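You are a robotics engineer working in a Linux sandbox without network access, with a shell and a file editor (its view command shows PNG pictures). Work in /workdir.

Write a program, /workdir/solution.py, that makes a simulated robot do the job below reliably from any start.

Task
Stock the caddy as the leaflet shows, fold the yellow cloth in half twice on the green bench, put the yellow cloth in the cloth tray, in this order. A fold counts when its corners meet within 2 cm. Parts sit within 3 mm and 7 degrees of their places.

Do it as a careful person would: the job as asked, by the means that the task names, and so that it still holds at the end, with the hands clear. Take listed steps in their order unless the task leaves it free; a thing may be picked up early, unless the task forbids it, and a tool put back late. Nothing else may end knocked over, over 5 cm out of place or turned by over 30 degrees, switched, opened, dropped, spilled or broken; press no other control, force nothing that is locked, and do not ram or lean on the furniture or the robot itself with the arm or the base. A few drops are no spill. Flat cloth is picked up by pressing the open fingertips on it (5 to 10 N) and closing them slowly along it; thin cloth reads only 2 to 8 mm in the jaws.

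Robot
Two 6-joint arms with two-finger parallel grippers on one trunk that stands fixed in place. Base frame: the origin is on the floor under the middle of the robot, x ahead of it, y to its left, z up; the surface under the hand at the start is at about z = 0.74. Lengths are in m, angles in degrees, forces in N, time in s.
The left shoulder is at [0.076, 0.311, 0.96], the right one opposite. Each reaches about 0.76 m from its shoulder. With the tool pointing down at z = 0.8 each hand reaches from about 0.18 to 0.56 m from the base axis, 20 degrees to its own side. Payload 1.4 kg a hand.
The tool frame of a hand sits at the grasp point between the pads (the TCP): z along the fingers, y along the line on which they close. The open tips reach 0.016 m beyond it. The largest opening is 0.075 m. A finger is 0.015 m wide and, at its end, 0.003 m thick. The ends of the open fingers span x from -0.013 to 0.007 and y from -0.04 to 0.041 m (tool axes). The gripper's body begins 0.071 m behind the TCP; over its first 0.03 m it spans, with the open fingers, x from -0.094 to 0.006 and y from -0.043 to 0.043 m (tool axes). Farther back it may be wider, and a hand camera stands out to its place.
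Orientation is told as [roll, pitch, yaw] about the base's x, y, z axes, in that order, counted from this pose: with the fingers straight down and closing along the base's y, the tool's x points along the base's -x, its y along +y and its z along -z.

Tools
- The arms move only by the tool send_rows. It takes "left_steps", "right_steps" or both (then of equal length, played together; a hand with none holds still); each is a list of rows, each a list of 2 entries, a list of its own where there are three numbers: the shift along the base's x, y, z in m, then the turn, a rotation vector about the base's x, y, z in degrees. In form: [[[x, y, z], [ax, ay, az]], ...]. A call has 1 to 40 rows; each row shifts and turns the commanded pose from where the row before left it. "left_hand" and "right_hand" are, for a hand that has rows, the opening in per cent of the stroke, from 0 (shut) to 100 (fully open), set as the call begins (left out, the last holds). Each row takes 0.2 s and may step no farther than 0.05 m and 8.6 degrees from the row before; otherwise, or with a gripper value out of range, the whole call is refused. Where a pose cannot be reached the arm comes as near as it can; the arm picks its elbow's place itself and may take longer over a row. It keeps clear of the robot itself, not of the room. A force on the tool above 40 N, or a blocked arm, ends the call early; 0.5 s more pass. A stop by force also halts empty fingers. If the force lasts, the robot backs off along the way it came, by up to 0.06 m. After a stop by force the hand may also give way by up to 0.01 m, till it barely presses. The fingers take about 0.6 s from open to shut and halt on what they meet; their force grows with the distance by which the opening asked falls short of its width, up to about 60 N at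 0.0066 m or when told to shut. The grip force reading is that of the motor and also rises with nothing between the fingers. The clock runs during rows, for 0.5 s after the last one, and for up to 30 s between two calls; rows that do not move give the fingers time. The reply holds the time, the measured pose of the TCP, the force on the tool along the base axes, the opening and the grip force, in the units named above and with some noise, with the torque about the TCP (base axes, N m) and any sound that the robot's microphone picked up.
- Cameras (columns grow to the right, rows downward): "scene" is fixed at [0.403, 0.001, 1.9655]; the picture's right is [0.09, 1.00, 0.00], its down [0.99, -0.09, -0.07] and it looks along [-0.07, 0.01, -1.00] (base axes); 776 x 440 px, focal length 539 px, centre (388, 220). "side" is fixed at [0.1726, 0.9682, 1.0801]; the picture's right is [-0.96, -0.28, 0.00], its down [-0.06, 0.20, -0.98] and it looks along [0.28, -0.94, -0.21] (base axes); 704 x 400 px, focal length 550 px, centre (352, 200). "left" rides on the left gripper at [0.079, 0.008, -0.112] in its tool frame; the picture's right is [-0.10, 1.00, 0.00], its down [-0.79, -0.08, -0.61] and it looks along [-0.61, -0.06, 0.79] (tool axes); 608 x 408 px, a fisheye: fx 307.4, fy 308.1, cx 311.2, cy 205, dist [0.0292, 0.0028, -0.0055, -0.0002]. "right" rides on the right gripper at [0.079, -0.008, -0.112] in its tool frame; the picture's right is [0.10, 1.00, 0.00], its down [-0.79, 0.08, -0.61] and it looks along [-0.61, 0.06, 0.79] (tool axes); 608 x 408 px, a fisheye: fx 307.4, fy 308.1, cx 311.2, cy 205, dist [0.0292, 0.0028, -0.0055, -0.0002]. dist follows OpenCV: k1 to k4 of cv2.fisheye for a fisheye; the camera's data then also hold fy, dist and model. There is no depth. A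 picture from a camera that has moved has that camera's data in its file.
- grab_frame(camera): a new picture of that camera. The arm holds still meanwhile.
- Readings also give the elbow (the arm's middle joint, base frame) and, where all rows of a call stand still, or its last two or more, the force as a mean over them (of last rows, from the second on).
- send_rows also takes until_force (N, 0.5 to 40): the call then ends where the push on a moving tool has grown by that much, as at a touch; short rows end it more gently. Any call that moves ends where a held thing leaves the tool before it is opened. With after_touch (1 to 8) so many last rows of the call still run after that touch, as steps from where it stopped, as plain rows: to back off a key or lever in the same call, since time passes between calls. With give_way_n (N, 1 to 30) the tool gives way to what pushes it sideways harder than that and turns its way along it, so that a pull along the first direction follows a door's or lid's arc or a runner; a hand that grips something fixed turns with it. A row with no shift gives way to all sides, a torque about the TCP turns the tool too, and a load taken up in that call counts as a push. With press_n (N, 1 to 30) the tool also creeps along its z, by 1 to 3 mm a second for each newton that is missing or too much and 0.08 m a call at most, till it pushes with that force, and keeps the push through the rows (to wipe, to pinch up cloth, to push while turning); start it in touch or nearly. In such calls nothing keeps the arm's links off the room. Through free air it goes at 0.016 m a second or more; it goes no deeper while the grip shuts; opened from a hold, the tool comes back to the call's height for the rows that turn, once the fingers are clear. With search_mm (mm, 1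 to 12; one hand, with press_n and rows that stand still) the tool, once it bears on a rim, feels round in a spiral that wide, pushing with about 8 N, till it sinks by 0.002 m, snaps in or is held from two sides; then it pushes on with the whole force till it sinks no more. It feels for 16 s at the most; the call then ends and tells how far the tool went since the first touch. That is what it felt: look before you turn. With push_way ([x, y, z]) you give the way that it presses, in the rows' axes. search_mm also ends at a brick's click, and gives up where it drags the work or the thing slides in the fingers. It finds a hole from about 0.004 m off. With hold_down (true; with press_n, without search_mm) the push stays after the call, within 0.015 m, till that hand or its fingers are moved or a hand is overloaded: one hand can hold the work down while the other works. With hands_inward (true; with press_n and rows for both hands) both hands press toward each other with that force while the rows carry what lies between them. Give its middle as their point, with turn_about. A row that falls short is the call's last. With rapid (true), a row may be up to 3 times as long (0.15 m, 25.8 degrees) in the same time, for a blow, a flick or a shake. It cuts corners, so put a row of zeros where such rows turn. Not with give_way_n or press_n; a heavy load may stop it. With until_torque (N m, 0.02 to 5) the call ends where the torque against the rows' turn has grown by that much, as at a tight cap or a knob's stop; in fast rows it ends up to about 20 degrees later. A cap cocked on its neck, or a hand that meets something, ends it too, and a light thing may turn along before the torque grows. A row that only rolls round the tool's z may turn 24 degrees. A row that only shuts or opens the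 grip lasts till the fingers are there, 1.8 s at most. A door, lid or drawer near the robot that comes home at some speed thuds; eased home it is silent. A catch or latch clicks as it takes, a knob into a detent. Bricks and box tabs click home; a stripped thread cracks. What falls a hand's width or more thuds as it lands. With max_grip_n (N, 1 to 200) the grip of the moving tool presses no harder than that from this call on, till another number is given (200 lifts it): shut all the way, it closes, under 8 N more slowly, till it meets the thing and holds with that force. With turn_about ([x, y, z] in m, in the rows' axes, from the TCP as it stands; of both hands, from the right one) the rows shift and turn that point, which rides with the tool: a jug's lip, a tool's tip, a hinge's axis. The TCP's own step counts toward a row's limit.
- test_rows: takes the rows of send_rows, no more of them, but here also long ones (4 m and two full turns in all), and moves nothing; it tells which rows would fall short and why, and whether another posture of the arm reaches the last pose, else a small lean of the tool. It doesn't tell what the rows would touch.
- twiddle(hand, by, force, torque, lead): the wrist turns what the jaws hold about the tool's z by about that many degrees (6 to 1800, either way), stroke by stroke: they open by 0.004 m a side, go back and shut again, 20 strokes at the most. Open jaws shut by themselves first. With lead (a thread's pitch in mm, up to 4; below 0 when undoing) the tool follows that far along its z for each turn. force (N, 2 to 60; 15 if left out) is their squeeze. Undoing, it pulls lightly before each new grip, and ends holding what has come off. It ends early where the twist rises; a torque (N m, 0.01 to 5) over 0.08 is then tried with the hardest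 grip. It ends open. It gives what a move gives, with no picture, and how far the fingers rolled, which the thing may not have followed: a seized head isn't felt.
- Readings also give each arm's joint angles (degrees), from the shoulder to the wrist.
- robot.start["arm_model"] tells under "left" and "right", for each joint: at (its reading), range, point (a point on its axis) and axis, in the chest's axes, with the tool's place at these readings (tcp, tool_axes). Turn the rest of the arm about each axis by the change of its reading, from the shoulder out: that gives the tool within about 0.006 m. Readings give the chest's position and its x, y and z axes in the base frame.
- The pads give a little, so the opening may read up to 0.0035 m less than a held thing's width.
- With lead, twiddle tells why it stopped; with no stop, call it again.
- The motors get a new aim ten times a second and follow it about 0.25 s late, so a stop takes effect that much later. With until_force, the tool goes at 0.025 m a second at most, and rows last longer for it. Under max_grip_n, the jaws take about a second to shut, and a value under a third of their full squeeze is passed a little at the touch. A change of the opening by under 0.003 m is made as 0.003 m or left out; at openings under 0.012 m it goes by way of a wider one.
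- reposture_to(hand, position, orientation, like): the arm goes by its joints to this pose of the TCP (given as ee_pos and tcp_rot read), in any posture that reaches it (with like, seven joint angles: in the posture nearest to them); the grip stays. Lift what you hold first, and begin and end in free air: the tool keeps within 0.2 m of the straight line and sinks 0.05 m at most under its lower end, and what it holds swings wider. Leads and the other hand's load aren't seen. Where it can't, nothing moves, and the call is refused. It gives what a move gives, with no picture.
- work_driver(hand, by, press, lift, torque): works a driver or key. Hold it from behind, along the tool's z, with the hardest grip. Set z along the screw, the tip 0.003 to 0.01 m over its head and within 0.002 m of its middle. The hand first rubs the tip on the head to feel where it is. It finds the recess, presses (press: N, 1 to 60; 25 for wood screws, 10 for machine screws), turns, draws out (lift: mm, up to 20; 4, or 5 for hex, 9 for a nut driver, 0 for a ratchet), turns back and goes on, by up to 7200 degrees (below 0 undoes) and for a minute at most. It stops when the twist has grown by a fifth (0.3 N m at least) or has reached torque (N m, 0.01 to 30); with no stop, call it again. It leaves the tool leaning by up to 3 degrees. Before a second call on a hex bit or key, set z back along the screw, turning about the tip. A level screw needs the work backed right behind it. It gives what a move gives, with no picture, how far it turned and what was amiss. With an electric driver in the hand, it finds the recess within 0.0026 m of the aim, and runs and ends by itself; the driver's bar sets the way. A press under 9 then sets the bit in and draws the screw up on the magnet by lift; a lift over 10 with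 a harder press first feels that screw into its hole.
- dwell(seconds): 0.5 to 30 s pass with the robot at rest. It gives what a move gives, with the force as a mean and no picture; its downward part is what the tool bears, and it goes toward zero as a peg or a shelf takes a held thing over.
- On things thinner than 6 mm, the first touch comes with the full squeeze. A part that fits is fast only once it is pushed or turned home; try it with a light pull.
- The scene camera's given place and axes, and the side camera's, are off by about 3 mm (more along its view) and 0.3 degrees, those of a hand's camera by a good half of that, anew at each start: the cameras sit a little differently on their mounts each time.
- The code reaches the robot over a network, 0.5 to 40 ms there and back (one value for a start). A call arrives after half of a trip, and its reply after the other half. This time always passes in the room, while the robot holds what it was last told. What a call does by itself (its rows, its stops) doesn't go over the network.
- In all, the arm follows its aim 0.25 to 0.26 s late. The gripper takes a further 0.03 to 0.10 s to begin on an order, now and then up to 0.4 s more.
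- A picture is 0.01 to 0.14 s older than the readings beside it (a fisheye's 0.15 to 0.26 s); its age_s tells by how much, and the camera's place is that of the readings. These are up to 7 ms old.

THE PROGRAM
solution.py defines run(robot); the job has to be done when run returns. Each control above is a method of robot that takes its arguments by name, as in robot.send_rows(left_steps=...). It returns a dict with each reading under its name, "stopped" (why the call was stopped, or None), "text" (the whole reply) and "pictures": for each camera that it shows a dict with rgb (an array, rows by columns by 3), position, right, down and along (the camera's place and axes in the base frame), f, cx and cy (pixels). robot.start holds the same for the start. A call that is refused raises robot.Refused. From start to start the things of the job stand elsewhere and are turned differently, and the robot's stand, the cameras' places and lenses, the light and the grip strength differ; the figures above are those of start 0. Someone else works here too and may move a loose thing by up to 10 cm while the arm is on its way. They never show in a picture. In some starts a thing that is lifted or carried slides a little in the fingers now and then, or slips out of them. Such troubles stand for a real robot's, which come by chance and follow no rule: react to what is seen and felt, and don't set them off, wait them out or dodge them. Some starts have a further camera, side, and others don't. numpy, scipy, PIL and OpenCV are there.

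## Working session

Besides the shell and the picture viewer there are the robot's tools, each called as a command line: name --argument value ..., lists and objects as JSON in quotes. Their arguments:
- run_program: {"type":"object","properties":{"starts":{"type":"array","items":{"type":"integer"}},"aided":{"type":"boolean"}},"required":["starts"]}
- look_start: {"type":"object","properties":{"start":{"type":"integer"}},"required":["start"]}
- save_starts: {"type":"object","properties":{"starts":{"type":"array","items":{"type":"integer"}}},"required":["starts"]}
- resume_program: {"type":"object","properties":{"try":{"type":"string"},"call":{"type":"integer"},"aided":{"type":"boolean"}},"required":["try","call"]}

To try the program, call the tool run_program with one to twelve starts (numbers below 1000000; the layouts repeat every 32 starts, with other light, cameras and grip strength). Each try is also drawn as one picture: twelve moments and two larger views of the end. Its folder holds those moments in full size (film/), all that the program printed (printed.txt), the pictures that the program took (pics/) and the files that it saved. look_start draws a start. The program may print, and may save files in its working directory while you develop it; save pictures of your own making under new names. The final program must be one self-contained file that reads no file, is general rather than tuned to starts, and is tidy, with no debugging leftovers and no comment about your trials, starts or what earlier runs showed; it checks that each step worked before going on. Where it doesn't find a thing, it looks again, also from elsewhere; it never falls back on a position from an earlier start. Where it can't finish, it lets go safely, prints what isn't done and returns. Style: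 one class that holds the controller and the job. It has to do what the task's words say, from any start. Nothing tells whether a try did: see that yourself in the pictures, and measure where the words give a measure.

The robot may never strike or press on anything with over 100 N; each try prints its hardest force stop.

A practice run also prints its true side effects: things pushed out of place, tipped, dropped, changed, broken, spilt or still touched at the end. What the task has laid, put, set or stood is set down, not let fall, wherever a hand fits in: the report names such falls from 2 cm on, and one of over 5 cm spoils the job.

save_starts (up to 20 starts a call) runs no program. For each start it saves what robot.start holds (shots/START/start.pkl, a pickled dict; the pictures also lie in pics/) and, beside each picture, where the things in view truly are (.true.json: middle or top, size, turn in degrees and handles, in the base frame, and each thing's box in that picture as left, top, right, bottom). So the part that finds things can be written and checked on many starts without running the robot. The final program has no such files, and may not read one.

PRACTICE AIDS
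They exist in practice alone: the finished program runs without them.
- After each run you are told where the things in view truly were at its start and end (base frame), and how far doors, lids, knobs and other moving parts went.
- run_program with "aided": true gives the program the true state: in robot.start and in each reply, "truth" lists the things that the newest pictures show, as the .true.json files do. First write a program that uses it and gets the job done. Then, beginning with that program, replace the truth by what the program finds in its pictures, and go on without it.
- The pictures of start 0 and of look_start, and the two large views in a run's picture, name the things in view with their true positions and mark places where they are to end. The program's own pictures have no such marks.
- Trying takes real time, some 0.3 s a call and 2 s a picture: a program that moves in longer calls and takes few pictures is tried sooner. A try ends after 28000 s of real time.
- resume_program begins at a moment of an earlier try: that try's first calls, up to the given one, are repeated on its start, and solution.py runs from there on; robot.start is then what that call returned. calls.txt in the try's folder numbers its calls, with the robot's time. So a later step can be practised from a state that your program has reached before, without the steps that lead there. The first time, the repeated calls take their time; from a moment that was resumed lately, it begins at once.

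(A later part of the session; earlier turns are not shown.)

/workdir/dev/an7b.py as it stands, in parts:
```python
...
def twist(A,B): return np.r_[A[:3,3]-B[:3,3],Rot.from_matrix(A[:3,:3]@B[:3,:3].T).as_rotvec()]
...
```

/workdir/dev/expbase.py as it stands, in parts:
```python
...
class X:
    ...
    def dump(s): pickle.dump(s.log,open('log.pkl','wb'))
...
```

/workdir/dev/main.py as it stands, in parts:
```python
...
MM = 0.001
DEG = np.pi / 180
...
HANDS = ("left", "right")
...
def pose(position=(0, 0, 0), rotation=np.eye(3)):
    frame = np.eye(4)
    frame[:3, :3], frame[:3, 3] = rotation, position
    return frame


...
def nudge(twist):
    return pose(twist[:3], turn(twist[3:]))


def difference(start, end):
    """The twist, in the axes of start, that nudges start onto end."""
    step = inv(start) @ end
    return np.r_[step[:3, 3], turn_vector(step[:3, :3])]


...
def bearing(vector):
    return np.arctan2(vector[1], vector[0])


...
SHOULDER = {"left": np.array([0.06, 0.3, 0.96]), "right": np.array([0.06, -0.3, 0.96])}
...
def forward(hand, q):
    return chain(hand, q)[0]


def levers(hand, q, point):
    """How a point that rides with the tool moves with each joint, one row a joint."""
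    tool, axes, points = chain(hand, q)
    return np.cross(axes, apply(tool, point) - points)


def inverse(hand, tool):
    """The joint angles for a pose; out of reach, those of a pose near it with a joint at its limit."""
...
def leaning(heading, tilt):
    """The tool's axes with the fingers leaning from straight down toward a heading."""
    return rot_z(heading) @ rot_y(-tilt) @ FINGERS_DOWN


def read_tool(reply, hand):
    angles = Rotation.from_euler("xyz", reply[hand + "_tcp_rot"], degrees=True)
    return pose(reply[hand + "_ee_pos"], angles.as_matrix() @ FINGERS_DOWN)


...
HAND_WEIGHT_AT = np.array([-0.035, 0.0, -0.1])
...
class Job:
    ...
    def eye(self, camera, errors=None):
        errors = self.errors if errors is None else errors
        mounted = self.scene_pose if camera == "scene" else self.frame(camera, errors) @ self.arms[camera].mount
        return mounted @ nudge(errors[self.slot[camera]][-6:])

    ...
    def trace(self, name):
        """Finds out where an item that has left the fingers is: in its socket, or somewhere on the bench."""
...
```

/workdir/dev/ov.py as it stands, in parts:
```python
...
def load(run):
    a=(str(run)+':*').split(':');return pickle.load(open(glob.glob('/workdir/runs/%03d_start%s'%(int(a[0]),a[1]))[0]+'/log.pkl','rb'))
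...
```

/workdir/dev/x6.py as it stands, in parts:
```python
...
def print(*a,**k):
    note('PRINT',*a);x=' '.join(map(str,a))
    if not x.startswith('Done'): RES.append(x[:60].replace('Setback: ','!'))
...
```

```bash
cd /workdir/dev; cat raw.py; echo ------; cat raw2.py; echo ------; cat dbg.py; echo -----; cat x6.py; echo ----; cat x8.py; echo ----; cat mk.py; cat var.py
```

```text
# true camera poses from the caddy (with its items) and the true caddy pose
from ov import *
TN={'tissue pack':'blue tissue pack','air blower':'red air blower','inspection torch':'purple inspection torch'}
def one(d):
    log=pickle.load(open(d+'/log.pkl','rb'));st0=log[0][2]
    L=looks(log);mount={h:inv(read_tool(st0,h))@camera_pose(st0['pictures'][h]) for h in HANDS}
    cad=None
    for m,p,st,tr in L[::-1]:
        T={t['name']:t for t in tr or []}
        if st['camera']=='scene' and sum(v=='caddy' for v in st['parents'].values())==6:
            A=np.array([ITEMS[n].socket for n in ITEMS])*MM;B=np.array([T[TN.get(n,n)]['centre'][:2] for n in ITEMS])
            a,b=A-A.mean(0),B-B.mean(0);y=np.arctan2((a[:,0]*b[:,1]-a[:,1]*b[:,0]).sum(),(a*b).sum())
            yt=T['caddy']['yaw']*DEG;y=y+np.clip(wrap(yt-y,np.pi/2),-9,9)*.7
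            cad=T['caddy']['centre'];F=pose((cad[0],cad[1],TABLE),rot_z(y));break
    if cad is None: return []
    out=[];cur=None;tone=np.array([-.2,-.18,4.6],np.float32);prev=None
    for m,p,st,tr in L:
        T={t['name']:t for t in tr or []};cur=T.get('caddy',{}).get('centre',cur);c=st['camera']
        if c!='left' or 'caddy' not in st['seen'] or norm(np.array(cur)-cad)>.0015: continue
        v=view_of(p,tone);tone=v.tone;v.pose=st['eye'];v.shade=.8;own=hand_hulls(st['gap'][c]);mask_out(v,[apply(st['frames'][c],h) for h in own[:1]+own[3:]])
        f=st['frames']['caddy'];others=[(KINDS[n],x) for n,x in st['frames'].items() if n in KINDS and n!='caddy']
        pr=np.diag([(5*MM)**2]*3+[(2*DEG)**2]*3)
        fit=register(v,CADDY,f,np.diag([(1*MM)**2]*3+[(.5*DEG)**2]*3),others)
        if fit is None: continue
        fit=register(v,CADDY,fit.pose,pr,others)
        if fit is None or fit.quality<.55 or fit.share<.4: continue
        out.append(dict(n=m,q=inverse(c,camera_pose(p)@inv(mount[c])),rel=inv(v.pose)@fit.pose,cov=fit.covariance,F=F,mount=mount[c],held=[n for n,x in st['parents'].items() if x=='left'],est=st['frames'][c],estcad=f))
    return out
if __name__=='__main__':
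    from multiprocessing import Pool
    cv2.setNumThreads(1);D=sorted(glob.glob('/workdir/runs/04[12]_*'))
    with Pool(2) as p: R=dict(zip([d.split('/')[-1] for d in D],p.map(one,D,1)))
    pickle.dump(R,open('raw.pkl','wb'))
------
from ov import *
np.set_printoptions(precision=1,suppress=True,linewidth=200)
R=pickle.load(open('raw.pkl','rb'))
for k,O in R.items():
    if not O: continue
    E=[]
    for o in O:
        t=o['F']@inv(o['rel'])@inv(o['mount']);r=forward('left',o['q'])
        E.append(np.r_[(t-r)[:3,3]*1000,difference(r,t)[3:]/DEG])
    E=np.array(E);print(k.replace('_start',':'),len(O),np.median(E,0),E.std(0),'gauge',(O[-1]['estcad']-O[-1]['F'])[:2,3]*1000)
------


import pickle,time,traceback
np.set_printoptions(precision=1,suppress=True,linewidth=220)
TN={'caddy':'caddy','tray':'cloth tray','tissue pack':'blue tissue pack','dropper bottle':'dropper bottle','air blower':'red air blower','finger cot jar':'finger cot jar','swab tube':'swab tube','inspection torch':'purple inspection torch'}
LOG=[]
_print=print
def note(*a): LOG.append(' '.join(map(str,a)))
def print(*a,**k): note('PRINT',*a);_print(*[str(x)[:150] for x in a])
class Tap:
    def __init__(s,robot): s.r=robot;s.start=robot.start;s.Refused=robot.Refused;s.log=[('start',{},robot.start)];s.truth={};s.time=0;s.n=0
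    def __getattr__(s,k):
        def f(**kw):
            r=getattr(s.r,k)(**kw);s.log.append((k,kw,r));s.time=r.get('time',s.time);s.n+=1
            for t in r.get('truth') or []:
                if t['name']!='cloth tray' or 'top' in t: s.truth[t['name']]=t
            if k!='test_rows':
                ex=[l for l in r['text'].split('\n') if k!='grab_frame' and (not l.startswith(('left_','right_','chest','time','left joints','right joints')))]
                if ex or r['stopped']: note('    TEXT',k,r['stopped'],ex)
            return r
        return f
class Dbg(Job):
    def say(s,*a): note('[%d %.0f]'%(s.robot.n,s.robot.time),*a)
    def accept(s,name,f):
        Job.accept(s,name,f)
        if f is not None: s.notes.append('%s%s %.2f/%.2f/%.1f'%(name[:3],'' if name in s.view.seen else '!',f.edges,f.quality,f.surprise))
    notes=[]
    def look(s,camera):
        s.notes=[];t=time.time();r=Job.look(s,camera);s.say('look',camera,'%.1fs'%(time.time()-t),'; '.join(s.notes))
        s.robot.log.append(('state',dict(camera=camera,eye=s.eye(camera),frames={n:s.frame(n) for n in [*HANDS,*s.things]},seen=r,leaflet=s.leaflet,gap={h:s.arms[h].gap for h in HANDS},parents={n:t.parent for n,t in s.things.items()}),None));return r
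    def find(s,name,*a,**k):
        s.notes=[];r=Job.find(s,name,*a,**k);s.say('find',name,a,k,r,s.frame(name)[:3,3]*1000 if r else '',s.notes);return r
    def follow(s,paths,**kw):
        Job.follow(s,paths,**kw)
        if VERBOSE: s.say('  move',*['%s %s err %s'%(h,s.frame(h)[:3,3]*1000,(s.frame(h)[:3,3]-forward(h,p[-1])[:3,3])*1000) for h,p in paths.items()])
    def terr(s,n):
        t=s.robot.truth.get(TN[n])
        if t is None: return None
        return (apply(s.frame(n),KINDS[n].height/2*UP)-t.get('centre',t.get('top')))*1000
VERBOSE=False
def run(robot):
    tap=Tap(robot);j=Dbg(tap)
    try: experiment(j)
    except Exception as e: note(traceback.format_exc());_print('EXC',repr(e)[:200])
    finally: pickle.dump(tap.log,open('log.pkl','wb'));open('log.txt','w').write('\n'.join(LOG)+'\n')
-----
SHOW=False
def cl(j,tag,*cams):
    if cams:
        for c in (cams if tag in('pinched','undone') else cams[:1] if SHOW else ()): j.robot.grab_frame(camera=c)
    t=j.robot.truth.get('yellow cloth')
    if t is None: return
    c=np.array(t['own_corners'])*1000
    ex=[]
    if tag in('touch','pinched','raised'):
        for h in HANDS if j.folds<2 else cams:
            tip=apply(j.frame(h),TIP)*1000;y=j.frame(h)[:3,1]
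            ex+=[h[0],tip.round().astype(int).tolist(),'roll %.1f'%(y[2]/DEG),'d',((c-tip)@y).round().astype(int).tolist()]
    j.say('CLOTH',tag,c.round().astype(int).tolist(),*ex,'top',t.get('top_z'))
    r=lambda v:v.round().astype(int).tolist()
    ctr=np.array(t['centre'])*1000
    if tag=='survey' and j.folds==1:
        R=rot_z(bearing(ctr-c.mean(0)));note('F1',r((c[0]-c[3])@R),r((c[1]-c[2])@R))
    if tag in('FOLD2','TRAY','LAUNCH'): RES.append('%s %d'%(tag,max(norm(a-b) for a in c for b in c)))
    if j.folds==2 or tag=='FOLD2':
        R=rot_z(bearing(ctr-c.mean(0))+np.pi/4)
        note('  S',tag,[r((x-c.mean(0))@R) for x in c],round(max(norm(a-b) for a in c for b in c)),'top',t.get('top_z'))
    return c
Dbg.cl=cl
def wrapm(name):
    f=getattr(Job,name)
    def g(s,*a,**k):
        t=time.time()
        try: r=f(s,*a,**k)
        except RuntimeError as e: s.say('<<',name,a[:1],'FAILED',e);raise
        if name=='route': s.say('== route',a[0],'tilt %.0f'%(np.arccos(-r.grasp[2,2])/DEG),None if r.seat is None else r.seat[:3,3]*1000,'%.1fs'%(time.time()-t))
        else: s.say('<<',name,a[:1],r,'gap %.1f'%(1000*s.arms['left'].gap))
        return r
    setattr(Dbg,name,g)
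for n in ('route','pick','insert','set_down','regain','search_for','let_go','trace'): wrapm(n)
_ch=Dbg.check_hold
def ch(s,n):
    r=_ch(s,n);e=apply(inv(s.socket(n)),s.frame(n)[:3,3])*1000
    if norm(e)<60: s.say('     at',n,e,'tip %.1f'%(np.arccos(min(1,s.frame(n)[2,2]))/DEG),'F',s.arms['left'].force)
    return r
Dbg.check_hold=ch

VAR={};RES=[]
def redo(s):
    r=P['redo'] and s.folds==1
    if r: P['redo']-=1
    return r
Dbg.redo=redo
_ins=Dbg.insert
def ins(s,name):
    if P.get('drop')==name[:3]:
        P['drop']=None;F=s.frame('left');s.move({'left':shifted(F,.01*UP)@pose(rotation=rot_y(-24*DEG))});s.grip({'left':STROKE},rows=4);s.move({'left':shifted(s.frame('left'),.04*UP)});raise RuntimeError('TEST drop')
    s.bias=np.array(P.pop('off')[1:]+(0,))*MM if P.get('off',[0])[0]==name[:3] else 0*UP
    try: return _ins(s,name)
    finally: s.bias=0*UP
Dbg.insert=ins;Dbg.bias=0*UP
Dbg.socket=lambda s,n:Job.socket(s,n)@pose(s.bias)
def sock(j):
    T=j.robot.truth;out=[]
    if 'caddy' not in T or 'caddy' not in j.things: return
    c=T['caddy'];y=bearing(j.frame('caddy')[:,0]);R=rot_z(y+wrap(c['yaw']*DEG-y,np.pi/2))
    for n,k in ITEMS.items():
        t=T.get(TN[n],{});d=(np.array(t.get('centre',t.get('top',[0]*3)))-c['centre'])@R*1000
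        e=norm(d[:2]-k.socket);z=t.get('foot_top_z',[0])[0]*1000-750.5
        if e>3.5 or abs(z)>2.5 or t.get('tilt',0)>6: out.append('%s %.0f z%.0f t%s'%(n[:3],e,z,t.get('tilt')))
    RES.append('SOCK '+(' '.join(out) or 'ok'))
def sc(s):
    try:
        if P.get('skip'):
            s.look_from_above()
            for side in (.3,-.3): s.peer('left',s.frame('caddy')[:3,3],side)
        else: Job.stock_caddy(s)
    finally:
        if not P.get('skip'): sock(s)
        if P.get('only'): note(traceback.format_exc());raise KeyboardInterrupt
Dbg.stock_caddy=sc
def print(*a,**k):
    note('PRINT',*a);x=' '.join(map(str,a))
    if not x.startswith('Done'): RES.append(x[:60].replace('Setback: ','!'))
def experiment(j):
    k=min(VAR,key=lambda k:norm(j.scene_pose[:3,3]-k),default=None)
    V=VAR[k] if k is not None and norm(j.scene_pose[:3,3]-k)<1e-3 else {};P.update(V);note('VAR',V);ITEMS['air blower'].squeeze=P.get('sq',ITEMS['air blower'].squeeze)
    try: j.work()
    except KeyboardInterrupt: pass
    finally: _print(*RES,'t%.0f'%j.robot.time);note('RES',*RES)
----
TR=[]
rng=np.random.default_rng(int(time.time()*1e6)%2**31)
def thr(s,name,spin,lean):
    g=spin@s.held(name)
    for b in P.get('trials',()):
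        L=s.leans(name,spin);l=L[rng.integers(min(len(L),4 if ITEMS[name].round else 2))];a=rng.uniform(0,2*np.pi)
        s.bias=b*MM*heading_vector(a)
        try: r=Job.thread(s,name,spin,l)
        finally: s.bias=0*UP
        s.say('TRIAL',name[:3],int(r),b,'lean %.0f'%(norm(l)/DEG),'dir %.0f'%(wrap(bearing(l)-bearing(g[:3,1]))/DEG),'biasdir %.0f'%(wrap(a-bearing(l))/DEG),'reach %.2f'%norm((s.socket(name)[:3,3]-SHOULDER['left'])[:2]),'ttilt',s.robot.truth[TN[name]].get('tilt'),'n',len(L))
        TR.append(name[0]+'nY'[r])
        if r: s.lower(name,[shifted(spin,38*MM*UP)],.012)
    P['trials']=P['trials'] if 'trials' in P else ()
    keep,P['trials']=P['trials'],()
    r=Job.thread(s,name,spin,lean);s.say('TRIAL',name[:3],int(r),0,'lean %.0f'%(norm(lean)/DEG),'dir %.0f'%(wrap(bearing(lean)-bearing(g[:3,1]))/DEG),'biasdir 0','reach %.2f'%norm((s.socket(name)[:3,3]-SHOULDER['left'])[:2]),'ttilt',s.robot.truth[TN[name]].get('tilt'),'n 0')
    TR.append(name[0].upper()+'nY'[r])
    P['keep']=keep or P.get('keep',())
    if r: P['trials']=P['keep']
    return r
Dbg.thread=thr
def sock(j,_s=sock):
    _s(j);RES.append(''.join(TR))
----
A=dict(only=1,trials=(2,))
V={k:A for k in(2,3,5,7,8,10,13,17,19,27,29,31)}
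print(V)
import sys,geo,numpy as np
V=eval(sys.argv[1]);out={}
for i,v in V.items(): out[tuple(float(x) for x in geo.load(i)['pictures']['scene']['position'])]=v
open('v_.py','w').write('VAR='+repr(out)+'\n')
```

```bash
cd /workdir/dev; cat ov.py | head -40; cat > raw3.py <<'E'
from ov import *
from scipy.optimize import minimize
np.set_printoptions(precision=2,suppress=True,linewidth=200)
R=pickle.load(open('raw.pkl','rb'))
# linear model: twist(tool frame) between read and true camera = A@[offset6,sag6,mount6,toolrot6,caddy3]
D=[]
for k,O in R.items():
    if len(O)<8: continue
    A=[];y=[];C=[];Q=[];T=[]
    for o in O:
        q=o['q'];lev=-levers('left',q,HAND_WEIGHT_AT)[:,2]
        def rel(e):
            tool=forward('left',q+e[:6]+e[6:12]*lev)@nudge(e[18:24])
            return inv(tool@o['mount']@nudge(e[12:18]))@o['F']@nudge(e[24:30])
        r0=rel(np.zeros(30));J=np.array([difference(r0,rel(1e-6*np.eye(30)[i]))/1e-6 for i in range(30)]).T
        A.append(J);y.append(difference(r0,o['rel']));C.append(o['cov']);Q.append(q)
    D.append((k,np.array(A),np.array(y),np.array(C),np.array(Q)))
pickle.dump(D,open('raw3.pkl','wb'))
print([(d[0][2:3]+d[0][9:],len(d[1])) for d in D])
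print(np.sqrt(np.diag(D[0][3][0]))*[1000,1000,1000,57,57,57])
E
python raw3.py
```

```text
from main import *;import geo,sys,glob,pickle
def load(run):
    a=(str(run)+':*').split(':');return pickle.load(open(glob.glob('/workdir/runs/%03d_start%s'%(int(a[0]),a[1]))[0]+'/log.pkl','rb'))
def looks(log):
    out=[];n=0
    for k,kw,r in log:
        if k not in('state','start'): n+=1
        if k=='grab_frame': pic=r['pictures'][kw['camera']];tr=r.get('truth');m=n
        if k=='state': out.append((m,pic,kw,tr))
    return out
def draw(pic,st,k=1,dots=True,crop=None):
    v=view_of(pic,np.array([-.2,-.18,4.6],np.float32));v.pose=st['eye'];c=st['camera']
    if c in HANDS:
        own=hand_hulls(st['gap'][c]);mask_out(v,[apply(st['frames'][c],h) for h in own[:1]+own[3:]])
    im=cv2.resize((255*(pic['rgb']/255.)**.8).astype(np.uint8),None,fx=k,fy=k,interpolation=cv2.INTER_CUBIC)
    if dots:
        m=cv2.resize(v.clear,None,fx=k,fy=k,interpolation=cv2.INTER_NEAREST);im[cv2.morphologyEx(m,cv2.MORPH_GRADIENT,np.ones((2,2)))>0]=(255,0,255)
        B={n:(KINDS[n],f) for n,f in st['frames'].items() if n in KINDS}
        for n,(kd,f) in B.items():
            for u in visible_edges(v,kd,f,[b for m,b in B.items() if m!=n])[1]: cv2.circle(im,tuple(np.round((u+.5)*k-.5).astype(int)),0 if k<2 else 1,(0,255,255) if n in st['seen'] else (255,80,80),-1)
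    if crop: im=im[int(crop[1]*k):int(crop[3]*k),int(crop[0]*k):int(crop[2]*k)]
    return im
if __name__=='__main__':
    L={m:(p,st) for m,p,st,tr in looks(load(sys.argv[1]))};ims=[];o=eval('dict(%s)'%(sys.argv[3] if len(sys.argv)>3 else ''));cols=o.pop('cols',2)
    for m in eval(sys.argv[2]):
        if m not in L: continue
        im=np.ascontiguousarray(draw(*L[m],**o));cv2.putText(im,str(m),(3,14),0,.5,(255,255,255),1);ims.append(im)
    g=geo.grid(ims,cols)
    if g.shape[1]>1300: g=cv2.resize(g,None,fx=1300/g.shape[1],fy=1300/g.shape[1],interpolation=cv2.INTER_AREA)
    geo.save(g,'a')
[('110', 56), ('113', 81), ('117', 59), ('119', 69), ('12', 83), ('127', 70), ('129', 74), ('13', 56), ('131', 53), ('15', 59), ('17', 56), ('18', 60), ('2192', 48), ('2193', 52), ('2196', 52), ('2198', 47), ('2201', 52), ('2203', 45), ('2204', 41), ('2206', 49), ('2207', 46), ('2208', 58), ('2210', 42), ('2211', 46)]
[0.13 0.35 0.27 0.15 0.12 0.11]
```

```bash
cd /workdir/dev; cat > raw4.py <<'E'
from ov import *
from scipy.optimize import minimize
from scipy.linalg import cho_factor,cho_solve
np.set_printoptions(precision=2,suppress=True,linewidth=200)
D=pickle.load(open('raw3.pkl','rb'));S=[]
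for k,A,y,C,Q in D:
    keep=[]
    for i in range(len(Q)):
        if all(norm(Q[i]-Q[j])>9*DEG for j in keep): keep.append(i)
    S.append((k,A[keep],y[keep],C[keep],Q[keep]))
print([len(s[1]) for s in S])
U=np.r_[[DEG]*12,[MM]*3,[DEG]*3,[MM]*3,[DEG]*3,[MM]*3,[DEG]*3]
def parts(s,sd,w,extra):
    k,A,y,C,Q=s;n=len(A);H=A.reshape(-1,30);K=(H*(sd*U)**2)@H.T
    for i in range(n):
        K[6*i:6*i+6,6*i:6*i+6]+=C[i]*extra+(A[i][:,:6]*(w*DEG)**2)@A[i][:,:6].T
    return H,K,y.ravel()
def nll(sd,w,extra,mean):
    t=0
    for s in S:
        H,K,y=parts(s,sd,w,extra);c=cho_factor(K);y=y-H@(mean*U);t+=.5*y@cho_solve(c,y)+np.log(np.diag(c[0])).sum()
    return t
def build(x,fix):
    e=np.exp(x[:28]);sd=np.r_[e[:6],1e-3,e[6:11],[1.5]*3,[.2]*3,[e[11]]*3,e[12:15],.5,.5,.5,.05,.05,.4]
    for i,v in fix.items(): sd[i]=v
    mean=np.zeros(30);mean[7:12]=x[28:33]
    return sd,e[15:21],e[21],mean
for name,fix in (('free',{}),('no tool',{i:1e-3 for i in range(18,24)})):
    x0=np.r_[np.log(np.r_[[1]*6,[2]*5,1,1,1,1,[.25]*6,3,[1]*6]),np.zeros(5)]
    r=minimize(lambda x:nll(*build(x,fix)),x0,method='L-BFGS-B',options=dict(maxiter=60))
    sd,w,extra,mean=build(r.x,fix);print(name,round(r.fun,1),'\n off',sd[:6],'\n sag',sd[7:12],'mean',mean[7:12],'\n tool',sd[18:24],'\n wander',w,'extra %.1f'%extra)
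    pickle.dump((sd,w,extra,mean),open('raw4_%s.pkl'%name[:2],'wb'))
    if name=='free' or 1:
        for s in S[:12]:
            H,K,y=parts(s,sd,w,extra);e=mean+(sd*U)**2*(H.T@np.linalg.solve(K,y-H@(mean*U)))/U
            print('   ',e[:6].round(1),e[7:12].round(1),e[18:24].round(1))
E
time python raw4.py
```

```text
Still running in the background as job /tmp/bash_jobs.1000/38b6b5bf6a00 (pid 24488).
```

```bash
cat /tmp/bash_jobs.1000/38b6b5bf6a00/stdout; top -bn1 | head -12
```

```text
top - 09:55:32 up 14:40,  0 users,  load average: 3.00, 2.70, 1.77
Tasks: 82 total, 2 running, 80 sleep, 0 d-sleep, 0 stopped, 0 zombie
%Cpu(s):100.0 us,  0.0 sy,  0.0 ni,  0.0 id,  0.0 wa,  0.0 hi,  0.0 si,  0.0 st 
MiB Mem :   3984.7 total,   3500.6 free,    435.3 used,    310.8 buff/cache     
MiB Swap:      0.0 total,      0.0 free,      0.0 used.   3549.5 avail Mem 

  PID USER      PR  NI    VIRT    RES    SHR S  %CPU  %MEM     TIME+ COMMAND
24491 agent     20   0  532164  99636  50420 R 195.2   2.4  18:36.98 python3.13
    1 root      10 -10   69636  16108   9928 S   4.8   0.4   3:57.28 process_a+
    2 root      20   0       0      0      0 S   0.0   0.0   0:00.01 kthreadd
    3 root      20   0       0      0      0 S   0.0   0.0   0:00.00 pool_work+
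    4 root       0 -20       0      0      0 I   0.0   0.0   0:00.00 kworker/R+
```

```bash
kill -- -$(cat /tmp/bash_jobs.1000/38b6b5bf6a00/pid); cd /workdir/dev; export OMP_NUM_THREADS=1 OPENBLAS_NUM_THREADS=1; cat > raw4.py <<'E'
from ov import *
np.set_printoptions(precision=2,suppress=True,linewidth=200)
D=pickle.load(open('raw3.pkl','rb'));S=[]
U=np.r_[[DEG]*12,[MM]*3,[DEG]*3,[MM]*3,[DEG]*3,[MM]*3,[DEG]*3]
for k,A,y,C,Q in D:
    keep=[]
    for i in range(len(Q)):
        if all(norm(Q[i]-Q[j])>9*DEG for j in keep): keep.append(i)
    S.append((k,A[keep]*U,y[keep],C[keep],Q[keep]))
print([len(s[1]) for s in S])
def info(w,extra):
    out=[]
    for k,A,y,C,Q in S:
        N=C*extra+np.einsum('nij,j,nkj->nik',A[:,:,:6],np.ones(6)*w**2,A[:,:,:6]);W=inv(N)
        out.append((np.einsum('nij,nik,nkl->jl',A,W,A),np.einsum('nij,nik,nk->j',A,W,y),np.einsum('ni,nik,nk',y,W,y)+np.linalg.slogdet(N)[1].sum()))
    return out
def em(I,sd,free,it=400):
    sd=np.array(sd,float);mean=np.zeros(30)
    for _ in range(it):
        X=[];V=[];t=0
        for H,g,c in I:
            Pm=inv(H+np.diag(sd**-2.));b=g-H@mean;x=Pm@b;X.append(x+mean);V.append(np.diag(Pm))
            t+=.5*(c-2*g@mean+mean@H@mean-b@x-np.linalg.slogdet(Pm)[1])+np.log(sd).sum()
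        X=np.array(X);mean[7:12]=X.mean(0)[7:12]
        sd[free]=np.sqrt(((X-mean)**2+V).mean(0))[free]
    return t,sd,mean,X
if __name__=='__main__':
  base=np.r_[[1.6]*6,1e-3,2.5,2.5,6,6,6,[1.5]*3,[.2]*3,[1]*3,[1.5]*3,.5,.5,.5,.05,.05,.4]
  for w,extra in((.3,4),(.2,9),(.4,9)):
    I=info(w,extra)
    for name in('free','no tool'):
        sd=base.copy();free=[*range(6),*range(7,12)]
        if name=='free': free+=range(18,24)
        else: sd[18:24]=1e-3
        t,sd,mean,X=em(I,sd,free,150);print(w,extra,name,round(t,1),' off',sd[:6],' sag',sd[7:12],'mean',mean[7:12],' tool',sd[18:24])
E
time timeout 200 python raw4.py
```

```text
[23, 37, 28, 34, 39, 33, 34, 26, 24, 26, 29, 29, 27, 30, 28, 27, 31, 27, 23, 28, 26, 34, 26, 28]
0.3 4 free -20575.6  off [0.74 2.36 2.28 2.72 1.55 2.17]  sag [0.18 4.42 1.05 1.79 5.25] mean [  4.01  -7.25   7.25   5.18 -22.69]  tool [1.22 0.35 2.75 0.3  0.49 1.02]
0.3 4 no tool -20544.3  off [0.75 2.44 2.32 2.85 1.54 2.42]  sag [0.29 5.17 1.6  2.06 5.13] mean [  4.11  -7.74   7.75   6.46 -20.43]  tool [0. 0. 0. 0. 0. 0.]
0.2 9 free -20905.1  off [0.77 2.29 1.91 2.65 1.55 2.29]  sag [0.9  3.03 0.85 1.78 5.53] mean [  3.44  -5.58   6.99   2.01 -23.28]  tool [0.92 0.63 2.26 0.2  0.55 0.78]
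0.2 9 no tool -20874.5  off [0.77 2.42 1.94 2.81 1.55 2.42]  sag [0.98 3.72 1.67 2.04 5.1 ] mean [  3.53  -6.03   7.56   4.03 -19.82]  tool [0. 0. 0. 0. 0. 0.]
0.4 9 free -20094.6  off [0.74 2.27 1.98 2.74 1.54 2.14]  sag [0.15 4.34 0.78 1.94 5.4 ] mean [  3.67  -5.71   6.44   5.18 -14.08]  tool [1.06 0.36 2.66 0.18 0.52 1.  ]
0.4 9 no tool -20074.6  off [0.75 2.41 2.05 2.98 1.54 2.38]  sag [0.17 5.59 0.89 1.88 5.32] mean [  3.83  -6.49   7.21   6.78 -12.36]  tool [0. 0. 0. 0. 0. 0.]
real	0m1.424s
user	0m1.335s
sys	0m0.036s
```

```bash
cd /workdir/dev; export OMP_NUM_THREADS=1 OPENBLAS_NUM_THREADS=1; cat > raw5.py <<'E'
from raw4 import *
def em2(I,sd,free,it=400,ms=slice(7,12)):
    K=np.diag(np.array(sd,float)**2);mean=np.zeros(30)
    for _ in range(it):
        X=[];V=0;t=0;Ki=inv(K)
        for H,g,c in I:
            Pm=inv(H+Ki);b=g-H@mean;x=Pm@b;X.append(x+mean);V=V+Pm/len(I)
            t+=.5*(c-2*g@mean+mean@H@mean-b@x-np.linalg.slogdet(Pm)[1]+np.linalg.slogdet(K)[1])
        X=np.array(X);mean[ms]=X.mean(0)[ms];M=(X-mean).T@(X-mean)/len(X)+V
        K[:6,:6]=M[:6,:6]
        for i in free: K[i,i]=M[i,i]
    return t,K,mean,X
if __name__=='__main__':
  base=np.r_[[1.6]*6,1e-3,2.5,2.5,6,6,6,[1.5]*3,[.2]*3,[1]*3,[1.5]*3,.5,.5,.5,.05,.05,.4]
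  for w,extra in((.2,9),(.12,9),(.12,20)):
    I=info(w,extra)
    for name,ms in(('free',slice(7,12)),('no tool',slice(7,12)),('no tool',slice(0,12))):
        sd=base.copy();free=[*range(7,12)]
        if name=='free': free+=range(18,24)
        else: sd[18:24]=1e-3
        t,K,mean,X=em2(I,sd,free,1500,ms);sd=np.sqrt(np.diag(K));print(w,extra,name,round(t,1),' off',sd[:6],' sag',sd[7:12],'mean',mean[:12],' tool',sd[18:24])
        if w==.2 and name!='free' and ms.start==0: keep=K,mean,X
  K,mean,X=keep;l,v=np.linalg.eigh(K[:6,:6]);print(np.sqrt(l));print(v.T);print(X[:,:6].round(1))
  for q in([-34.8,4.7,0,85,0,0],):
    for p in([.25,.47,1.02],[.35,.2,.8],[.45,.2,.8],[.5,.1,.8],[.4,.3,.9],[.3,.3,.9]):
        q=inverse('left',pose(p,leaning(bearing(p-SHOULDER['left']),0)));J=levers('left',q,np.zeros(3))*DEG*1000;print(p,np.sqrt(np.diag(J.T@K[:6,:6]@J)),J.T@(mean[:6]+mean[6:12]*-levers('left',q,HAND_WEIGHT_AT)[:,2]))
E
time timeout 200 python raw5.py
```

```text
[23, 37, 28, 34, 39, 33, 34, 26, 24, 26, 29, 29, 27, 30, 28, 27, 31, 27, 23, 28, 26, 34, 26, 28]
0.2 9 free -20982.1  off [0.77 2.36 2.09 2.66 1.57 2.17]  sag [0.83 0.06 0.19 0.58 3.26] mean [  0.     0.     0.     0.     0.     0.     0.     3.57  -5.16   6.86   2.78 -37.45]  tool [0.76 0.09 2.57 0.16 0.57 1.29]
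0.2 9 no tool -20945.4  off [0.77 2.54 2.19 2.79 1.56 2.41]  sag [1.17 1.01 0.2  0.73 2.62] mean [  0.     0.     0.     0.     0.     0.     0.     3.61  -5.87   7.53   4.64 -33.8 ]  tool [0. 0. 0. 0. 0. 0.]
0.2 9 no tool -20996.7  off [0.78 1.67 1.66 2.68 1.57 2.41]  sag [1.1  0.05 0.2  0.5  2.57] mean [ -0.01  -1.92   1.64   0.71   0.03   0.18   0.     3.75  -6.48   7.98   4.63 -34.33]  tool [0. 0. 0. 0. 0. 0.]
0.12 9 free -20887.8  off [0.79 2.32 1.88 2.51 1.57 2.23]  sag [ 1.26  0.11  1.55  6.81 46.52] mean [  0.     0.     0.     0.     0.     0.     0.     3.17  -4.44   6.98  -0.27 -33.79]  tool [0.83 0.18 2.06 0.16 0.58 1.53]
0.12 9 no tool -20844.3  off [0.79 2.41 1.9  2.63 1.57 2.44]  sag [1.37 0.92 1.81 8.35 4.87] mean [  0.     0.     0.     0.     0.     0.     0.     3.2   -4.8    7.55   1.09 -30.02]  tool [0. 0. 0. 0. 0. 0.]
0.12 9 no tool -20892.5  off [0.79 1.64 1.44 2.55 1.58 2.44]  sag [1.34 0.26 1.75 5.68 4.55] mean [ -0.02  -1.79   1.39   0.62   0.02   0.15   0.     3.35  -5.29   8.     1.56 -30.28]  tool [0. 0. 0. 0. 0. 0.]
0.12 20 free -20595.4  off [0.8  2.26 1.73 2.38 1.59 2.22]  sag [ 1.45  0.06  2.27 10.19 48.54] mean [  0.     0.     0.     0.     0.     0.     0.     2.76  -3.27   6.48  -2.59 -36.39]  tool [0.9  0.16 2.01 0.04 0.73 1.7 ]
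0.12 20 no tool -20542.1  off [0.79 2.42 1.84 2.59 1.59 2.45]  sag [ 1.7   0.08  2.57 10.6   3.71] mean [  0.     0.     0.     0.     0.     0.     0.     2.75  -3.56   7.2   -0.79 -29.57]  tool [0. 0. 0. 0. 0. 0.]
0.12 20 no tool -20587.9  off [0.79 1.84 1.56 2.51 1.59 2.45]  sag [1.64 0.06 2.75 8.3  3.62] mean [ -0.02  -1.61   1.12   0.58   0.02   0.14  -0.     2.97  -4.29   7.89  -0.   -30.62]  tool [0. 0. 0. 0. 0. 0.]
[0.01 0.18 0.24 1.61 2.28 3.71]
[[ 0.2  -0.33 -0.86 -0.32  0.06  0.03]
 [-0.88 -0.22 -0.15  0.   -0.37 -0.11]
 [ 0.13 -0.79  0.13  0.57  0.12  0.02]
 [-0.33 -0.05  0.07 -0.18  0.88 -0.28]
 [ 0.23 -0.14  0.12 -0.2  -0.26 -0.9 ]
 [-0.04  0.44 -0.44  0.71  0.09 -0.32]]
[[ 0.1 -4.   3.8 -2.7 -0.5  2.4]
 [ 0.3 -1.6  1.4  1.1 -0.9  1.4]
 [ 0.2 -3.1  2.8 -1.  -0.3  0.8]
 [-0.4  0.8 -1.2  5.3  1.2 -2.8]
 [-0.2 -2.3  2.   0.2  0.6  0.9]
 [-0.9 -3.5  3.4 -2.5  1.1  2.8]
 [-1.1  0.  -0.1  3.2  2.6 -1. ]
 [ 0.5 -2.7  2.4 -0.2 -2.1  4.1]
 [-0.1 -2.2  1.8  0.5 -0.2  0.5]
 [ 1.8 -0.2 -0.1  3.6 -2.4 -5.8]
 [-0.4 -3.   2.7 -1.1  1.   0.8]
 [ 0.6 -3.5  3.2 -1.8 -0.8 -0.8]
 [ 0.7 -1.7  1.5  1.  -1.2 -0.1]
 [-0.1  0.9 -1.2  5.2 -1.6  0.8]
 [ 1.2 -5.5  5.  -4.6 -2.1 -1.6]
 [ 0.8 -1.   0.7  2.7 -1.8  1.9]
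 [-1.4 -0.3 -0.   3.5  2.4  3.3]
 [-0.1 -2.4  2.2 -0.5  0.5 -0.9]
 [-1.5 -1.7  1.6  0.7  2.3  4.1]
 [ 0.4 -0.5  0.4  2.6 -0.3 -2.6]
 [ 0.2 -2.8  2.5 -0.6 -0.4  0.8]
 [-0.8 -1.8  1.7  0.4  3.2 -3. ]
 [ 0.5 -4.3  4.  -3.1 -0.8  1. ]
 [-0.4  0.4 -1.   5.1  1.1 -2.8]]
[0.25, 0.47, 1.02] [2.76 3.26 1.34] [-3.05 -2.49  3.95]
[0.35, 0.2, 0.8] [4.53 1.73 1.96] [-3.09  1.25  2.98]
[0.45, 0.2, 0.8] [6.09 1.58 3.83] [-2.71  0.86  2.21]
[0.5, 0.1, 0.8] [8.95 3.44 5.59] [-2.49  1.3   0.65]
[0.4, 0.3, 0.9] [4.44 1.51 1.78] [-2.6   0.17  3.4 ]
[0.3, 0.3, 0.9] [3.68 2.14 1.55] [-2.54  0.18  3.66]
real	0m14.920s
user	0m14.877s
sys	0m0.024s
```

```bash
cd /workdir/dev; export OMP_NUM_THREADS=1 OPENBLAS_NUM_THREADS=1; cat > raw6.py <<'E'
from raw5 import *
from scipy.optimize import minimize
base=np.r_[[1.6]*6,1e-3,2.5,2.5,6,6,6,[1.5]*3,[.2]*3,[1e-3]*6,.5,.5,.5,.05,.05,.4]
I=info(.2,9)
t,K,mean,X=em2(I,base,[*range(7,12)],1500,slice(0,12))
K6=K[:6,:6]
def f(x):
    J=levers('left',np.r_[0,x]*DEG,np.zeros(3))*DEG*1000;return np.trace(J.T@K6@J)
r=minimize(f,[0,0,90,0,0],method='Nelder-Mead');print(r.x,np.sqrt(r.fun),forward('left',np.r_[0,r.x]*DEG))
r=minimize(lambda x:f(np.r_[x,0,0]),[0,0,90],method='Nelder-Mead');print(r.x,np.sqrt(r.fun))
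Q0=[]
for k,*_ in S:
    log=pickle.load(open('/workdir/runs/'+k+'/log.pkl','rb'));Q0.append([inverse(h,read_tool(log[0][2],h))/DEG for h in HANDS]);del log
Q0=np.array(Q0);print(Q0.mean(0),Q0.std(0))
print([round(float(np.sqrt(f(q[0][1:]))),1) for q in Q0])
pickle.dump(Q0,open('q0.pkl','wb'))
E
time timeout 200 python raw6.py
```

```text
[23, 37, 28, 34, 39, 33, 34, 26, 24, 26, 29, 29, 27, 30, 28, 27, 31, 27, 23, 28, 26, 34, 26, 28]
[-61.83  34.4   39.91  61.93 -23.18] 2.8403011464594865 [[ 0.14 -0.88  0.46  0.19]
 [-0.19  0.43  0.88  0.44]
 [-0.97 -0.21 -0.1   1.18]
 [ 0.    0.    0.    1.  ]]
[17.36  0.32 77.44] 4.369423865412111
[[10.78  9.71  1.63 78.06  0.33 10.84]
 [40.01 19.2  -7.17 77.56  0.23 39.75]] [[31.21  7.69  7.02  4.84  0.47 31.08]
 [11.47  7.21  7.22  3.36  0.38 11.48]]
[4.8, 4.5, 4.5, 5.5, 4.6, 4.5, 5.4, 4.5, 5.1, 4.3, 5.7, 4.3, 4.8, 4.6, 4.6, 4.4, 4.5, 4.3, 5.2, 4.8, 4.4, 4.4, 5.0, 5.0]
real	0m4.863s
user	0m2.805s
sys	0m1.887s
```

```bash
cd /workdir/dev; export OMP_NUM_THREADS=1 OPENBLAS_NUM_THREADS=1; cat > raw7.py <<'E'
from raw4 import *
from scipy.optimize import minimize
Q0=pickle.load(open('q0.pkl','rb'))[:,0]*DEG
base=np.r_[[1.6]*6,1e-3,1,1,1,1,3,[1.5]*3,[.2]*3,[1e-3]*6,.5,.5,.5,.05,.05,.4]
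def prior(q,s,eps,tiny,point=np.zeros(3)):
    J=levers('left',q,point)*DEG*1000;K=np.eye(6)*s*s
    return K-K@J@inv(J.T@K@J+eps**2*np.eye(3))@J.T@K+tiny**2*np.eye(6)
def ev(I,Ks,sd=base,ms=slice(0,12)):
    A=0;b=0;out=[]
    for (H,g,c),K6 in zip(I,Ks):
        K=np.diag(sd**2);K[:6,:6]=K6;Pm=inv(H+inv(K));out.append((H,g,c,Pm,K));A=A+H-H@Pm@H;b=b+g-H@Pm@g
    mean=np.zeros(30);mean[ms]=np.linalg.solve(A[ms,ms]+1e-6*np.eye(len(b[ms])),b[ms]);t=0;X=[]
    for H,g,c,Pm,K in out:
        b=g-H@mean;X.append(mean+Pm@b);t+=.5*(c-2*g@mean+mean@H@mean-b@Pm@b-np.linalg.slogdet(Pm)[1]+np.linalg.slogdet(K)[1])
    return t,mean,np.array(X)
if __name__=='__main__':
  I=info(.2,9)
  for ms in(slice(7,12),slice(0,12)):
    for eps in(.3,1,2,4):
        a=ev(I,[prior(q,2.6,eps,.02) for q in Q0],ms=ms);b=ev(I,[prior(np.array([0,10,1.6,78,0,0])*DEG,2.6,eps,.02)]*len(I),ms=ms)
        print(eps,'start %.1f fixed %.1f'%(a[0],b[0]),a[1][:12])
    r=minimize(lambda x:ev(I,[prior(np.r_[0,x[:5]]*DEG,x[5],x[6],.02)]*len(I),ms=ms)[0],[10,1.6,78,0,0,2.6,1],method='Powell',options=dict(xtol=.02,ftol=1e-6));print(r.x,r.fun,forward('left',np.r_[0,r.x[:5]]*DEG)[:3,3])
E
time timeout 200 python raw7.py
```

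```text
[23, 37, 28, 34, 39, 33, 34, 26, 24, 26, 29, 29, 27, 30, 28, 27, 31, 27, 23, 28, 26, 34, 26, 28]
0.3 start -20557.3 fixed -20574.1 [  0.     0.     0.     0.     0.     0.     0.     0.33   0.06   4.93  -0.56 -46.57]
1 start -20680.4 fixed -20685.4 [  0.     0.     0.     0.     0.     0.     0.     0.84  -0.52   5.26  -0.59 -44.71]
2 start -20789.1 fixed -20790.0 [  0.     0.     0.     0.     0.     0.     0.     1.73  -1.65   5.6    0.93 -41.66]
4 start -20860.7 fixed -20860.3 [  0.     0.     0.     0.     0.     0.     0.     2.73  -3.56   6.39   2.94 -38.33]
[-84.5  100.29 -20.38  47.01  41.39   2.66   2.28] -20889.508228417297 [0.24 0.44 0.96]
0.3 start -20801.6 fixed -20823.5 [  0.15  -1.85   1.67   0.74  -0.04  -0.79   0.     3.86  -6.92   9.26   7.36 -37.8 ]
1 start -20882.7 fixed -20892.0 [  0.15  -1.84   1.64   0.75  -0.06  -0.64   0.01   3.82  -6.85   9.06   6.04 -37.16]
2 start -20925.9 fixed -20930.1 [  0.12  -1.85   1.67   0.74  -0.05  -0.32   0.     3.8   -6.84   8.64   5.35 -36.44]
4 start -20928.1 fixed -20929.3 [  0.06  -1.88   1.71   0.72  -0.01  -0.01   0.     3.79  -6.84   8.32   4.99 -35.91]
[-45.2   23.99  44.65  64.51  -6.06   2.64   0.64] -20960.239381276548 [0.22 0.45 1.19]
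real	0m2.800s
user	0m2.745s
sys	0m0.046s
```

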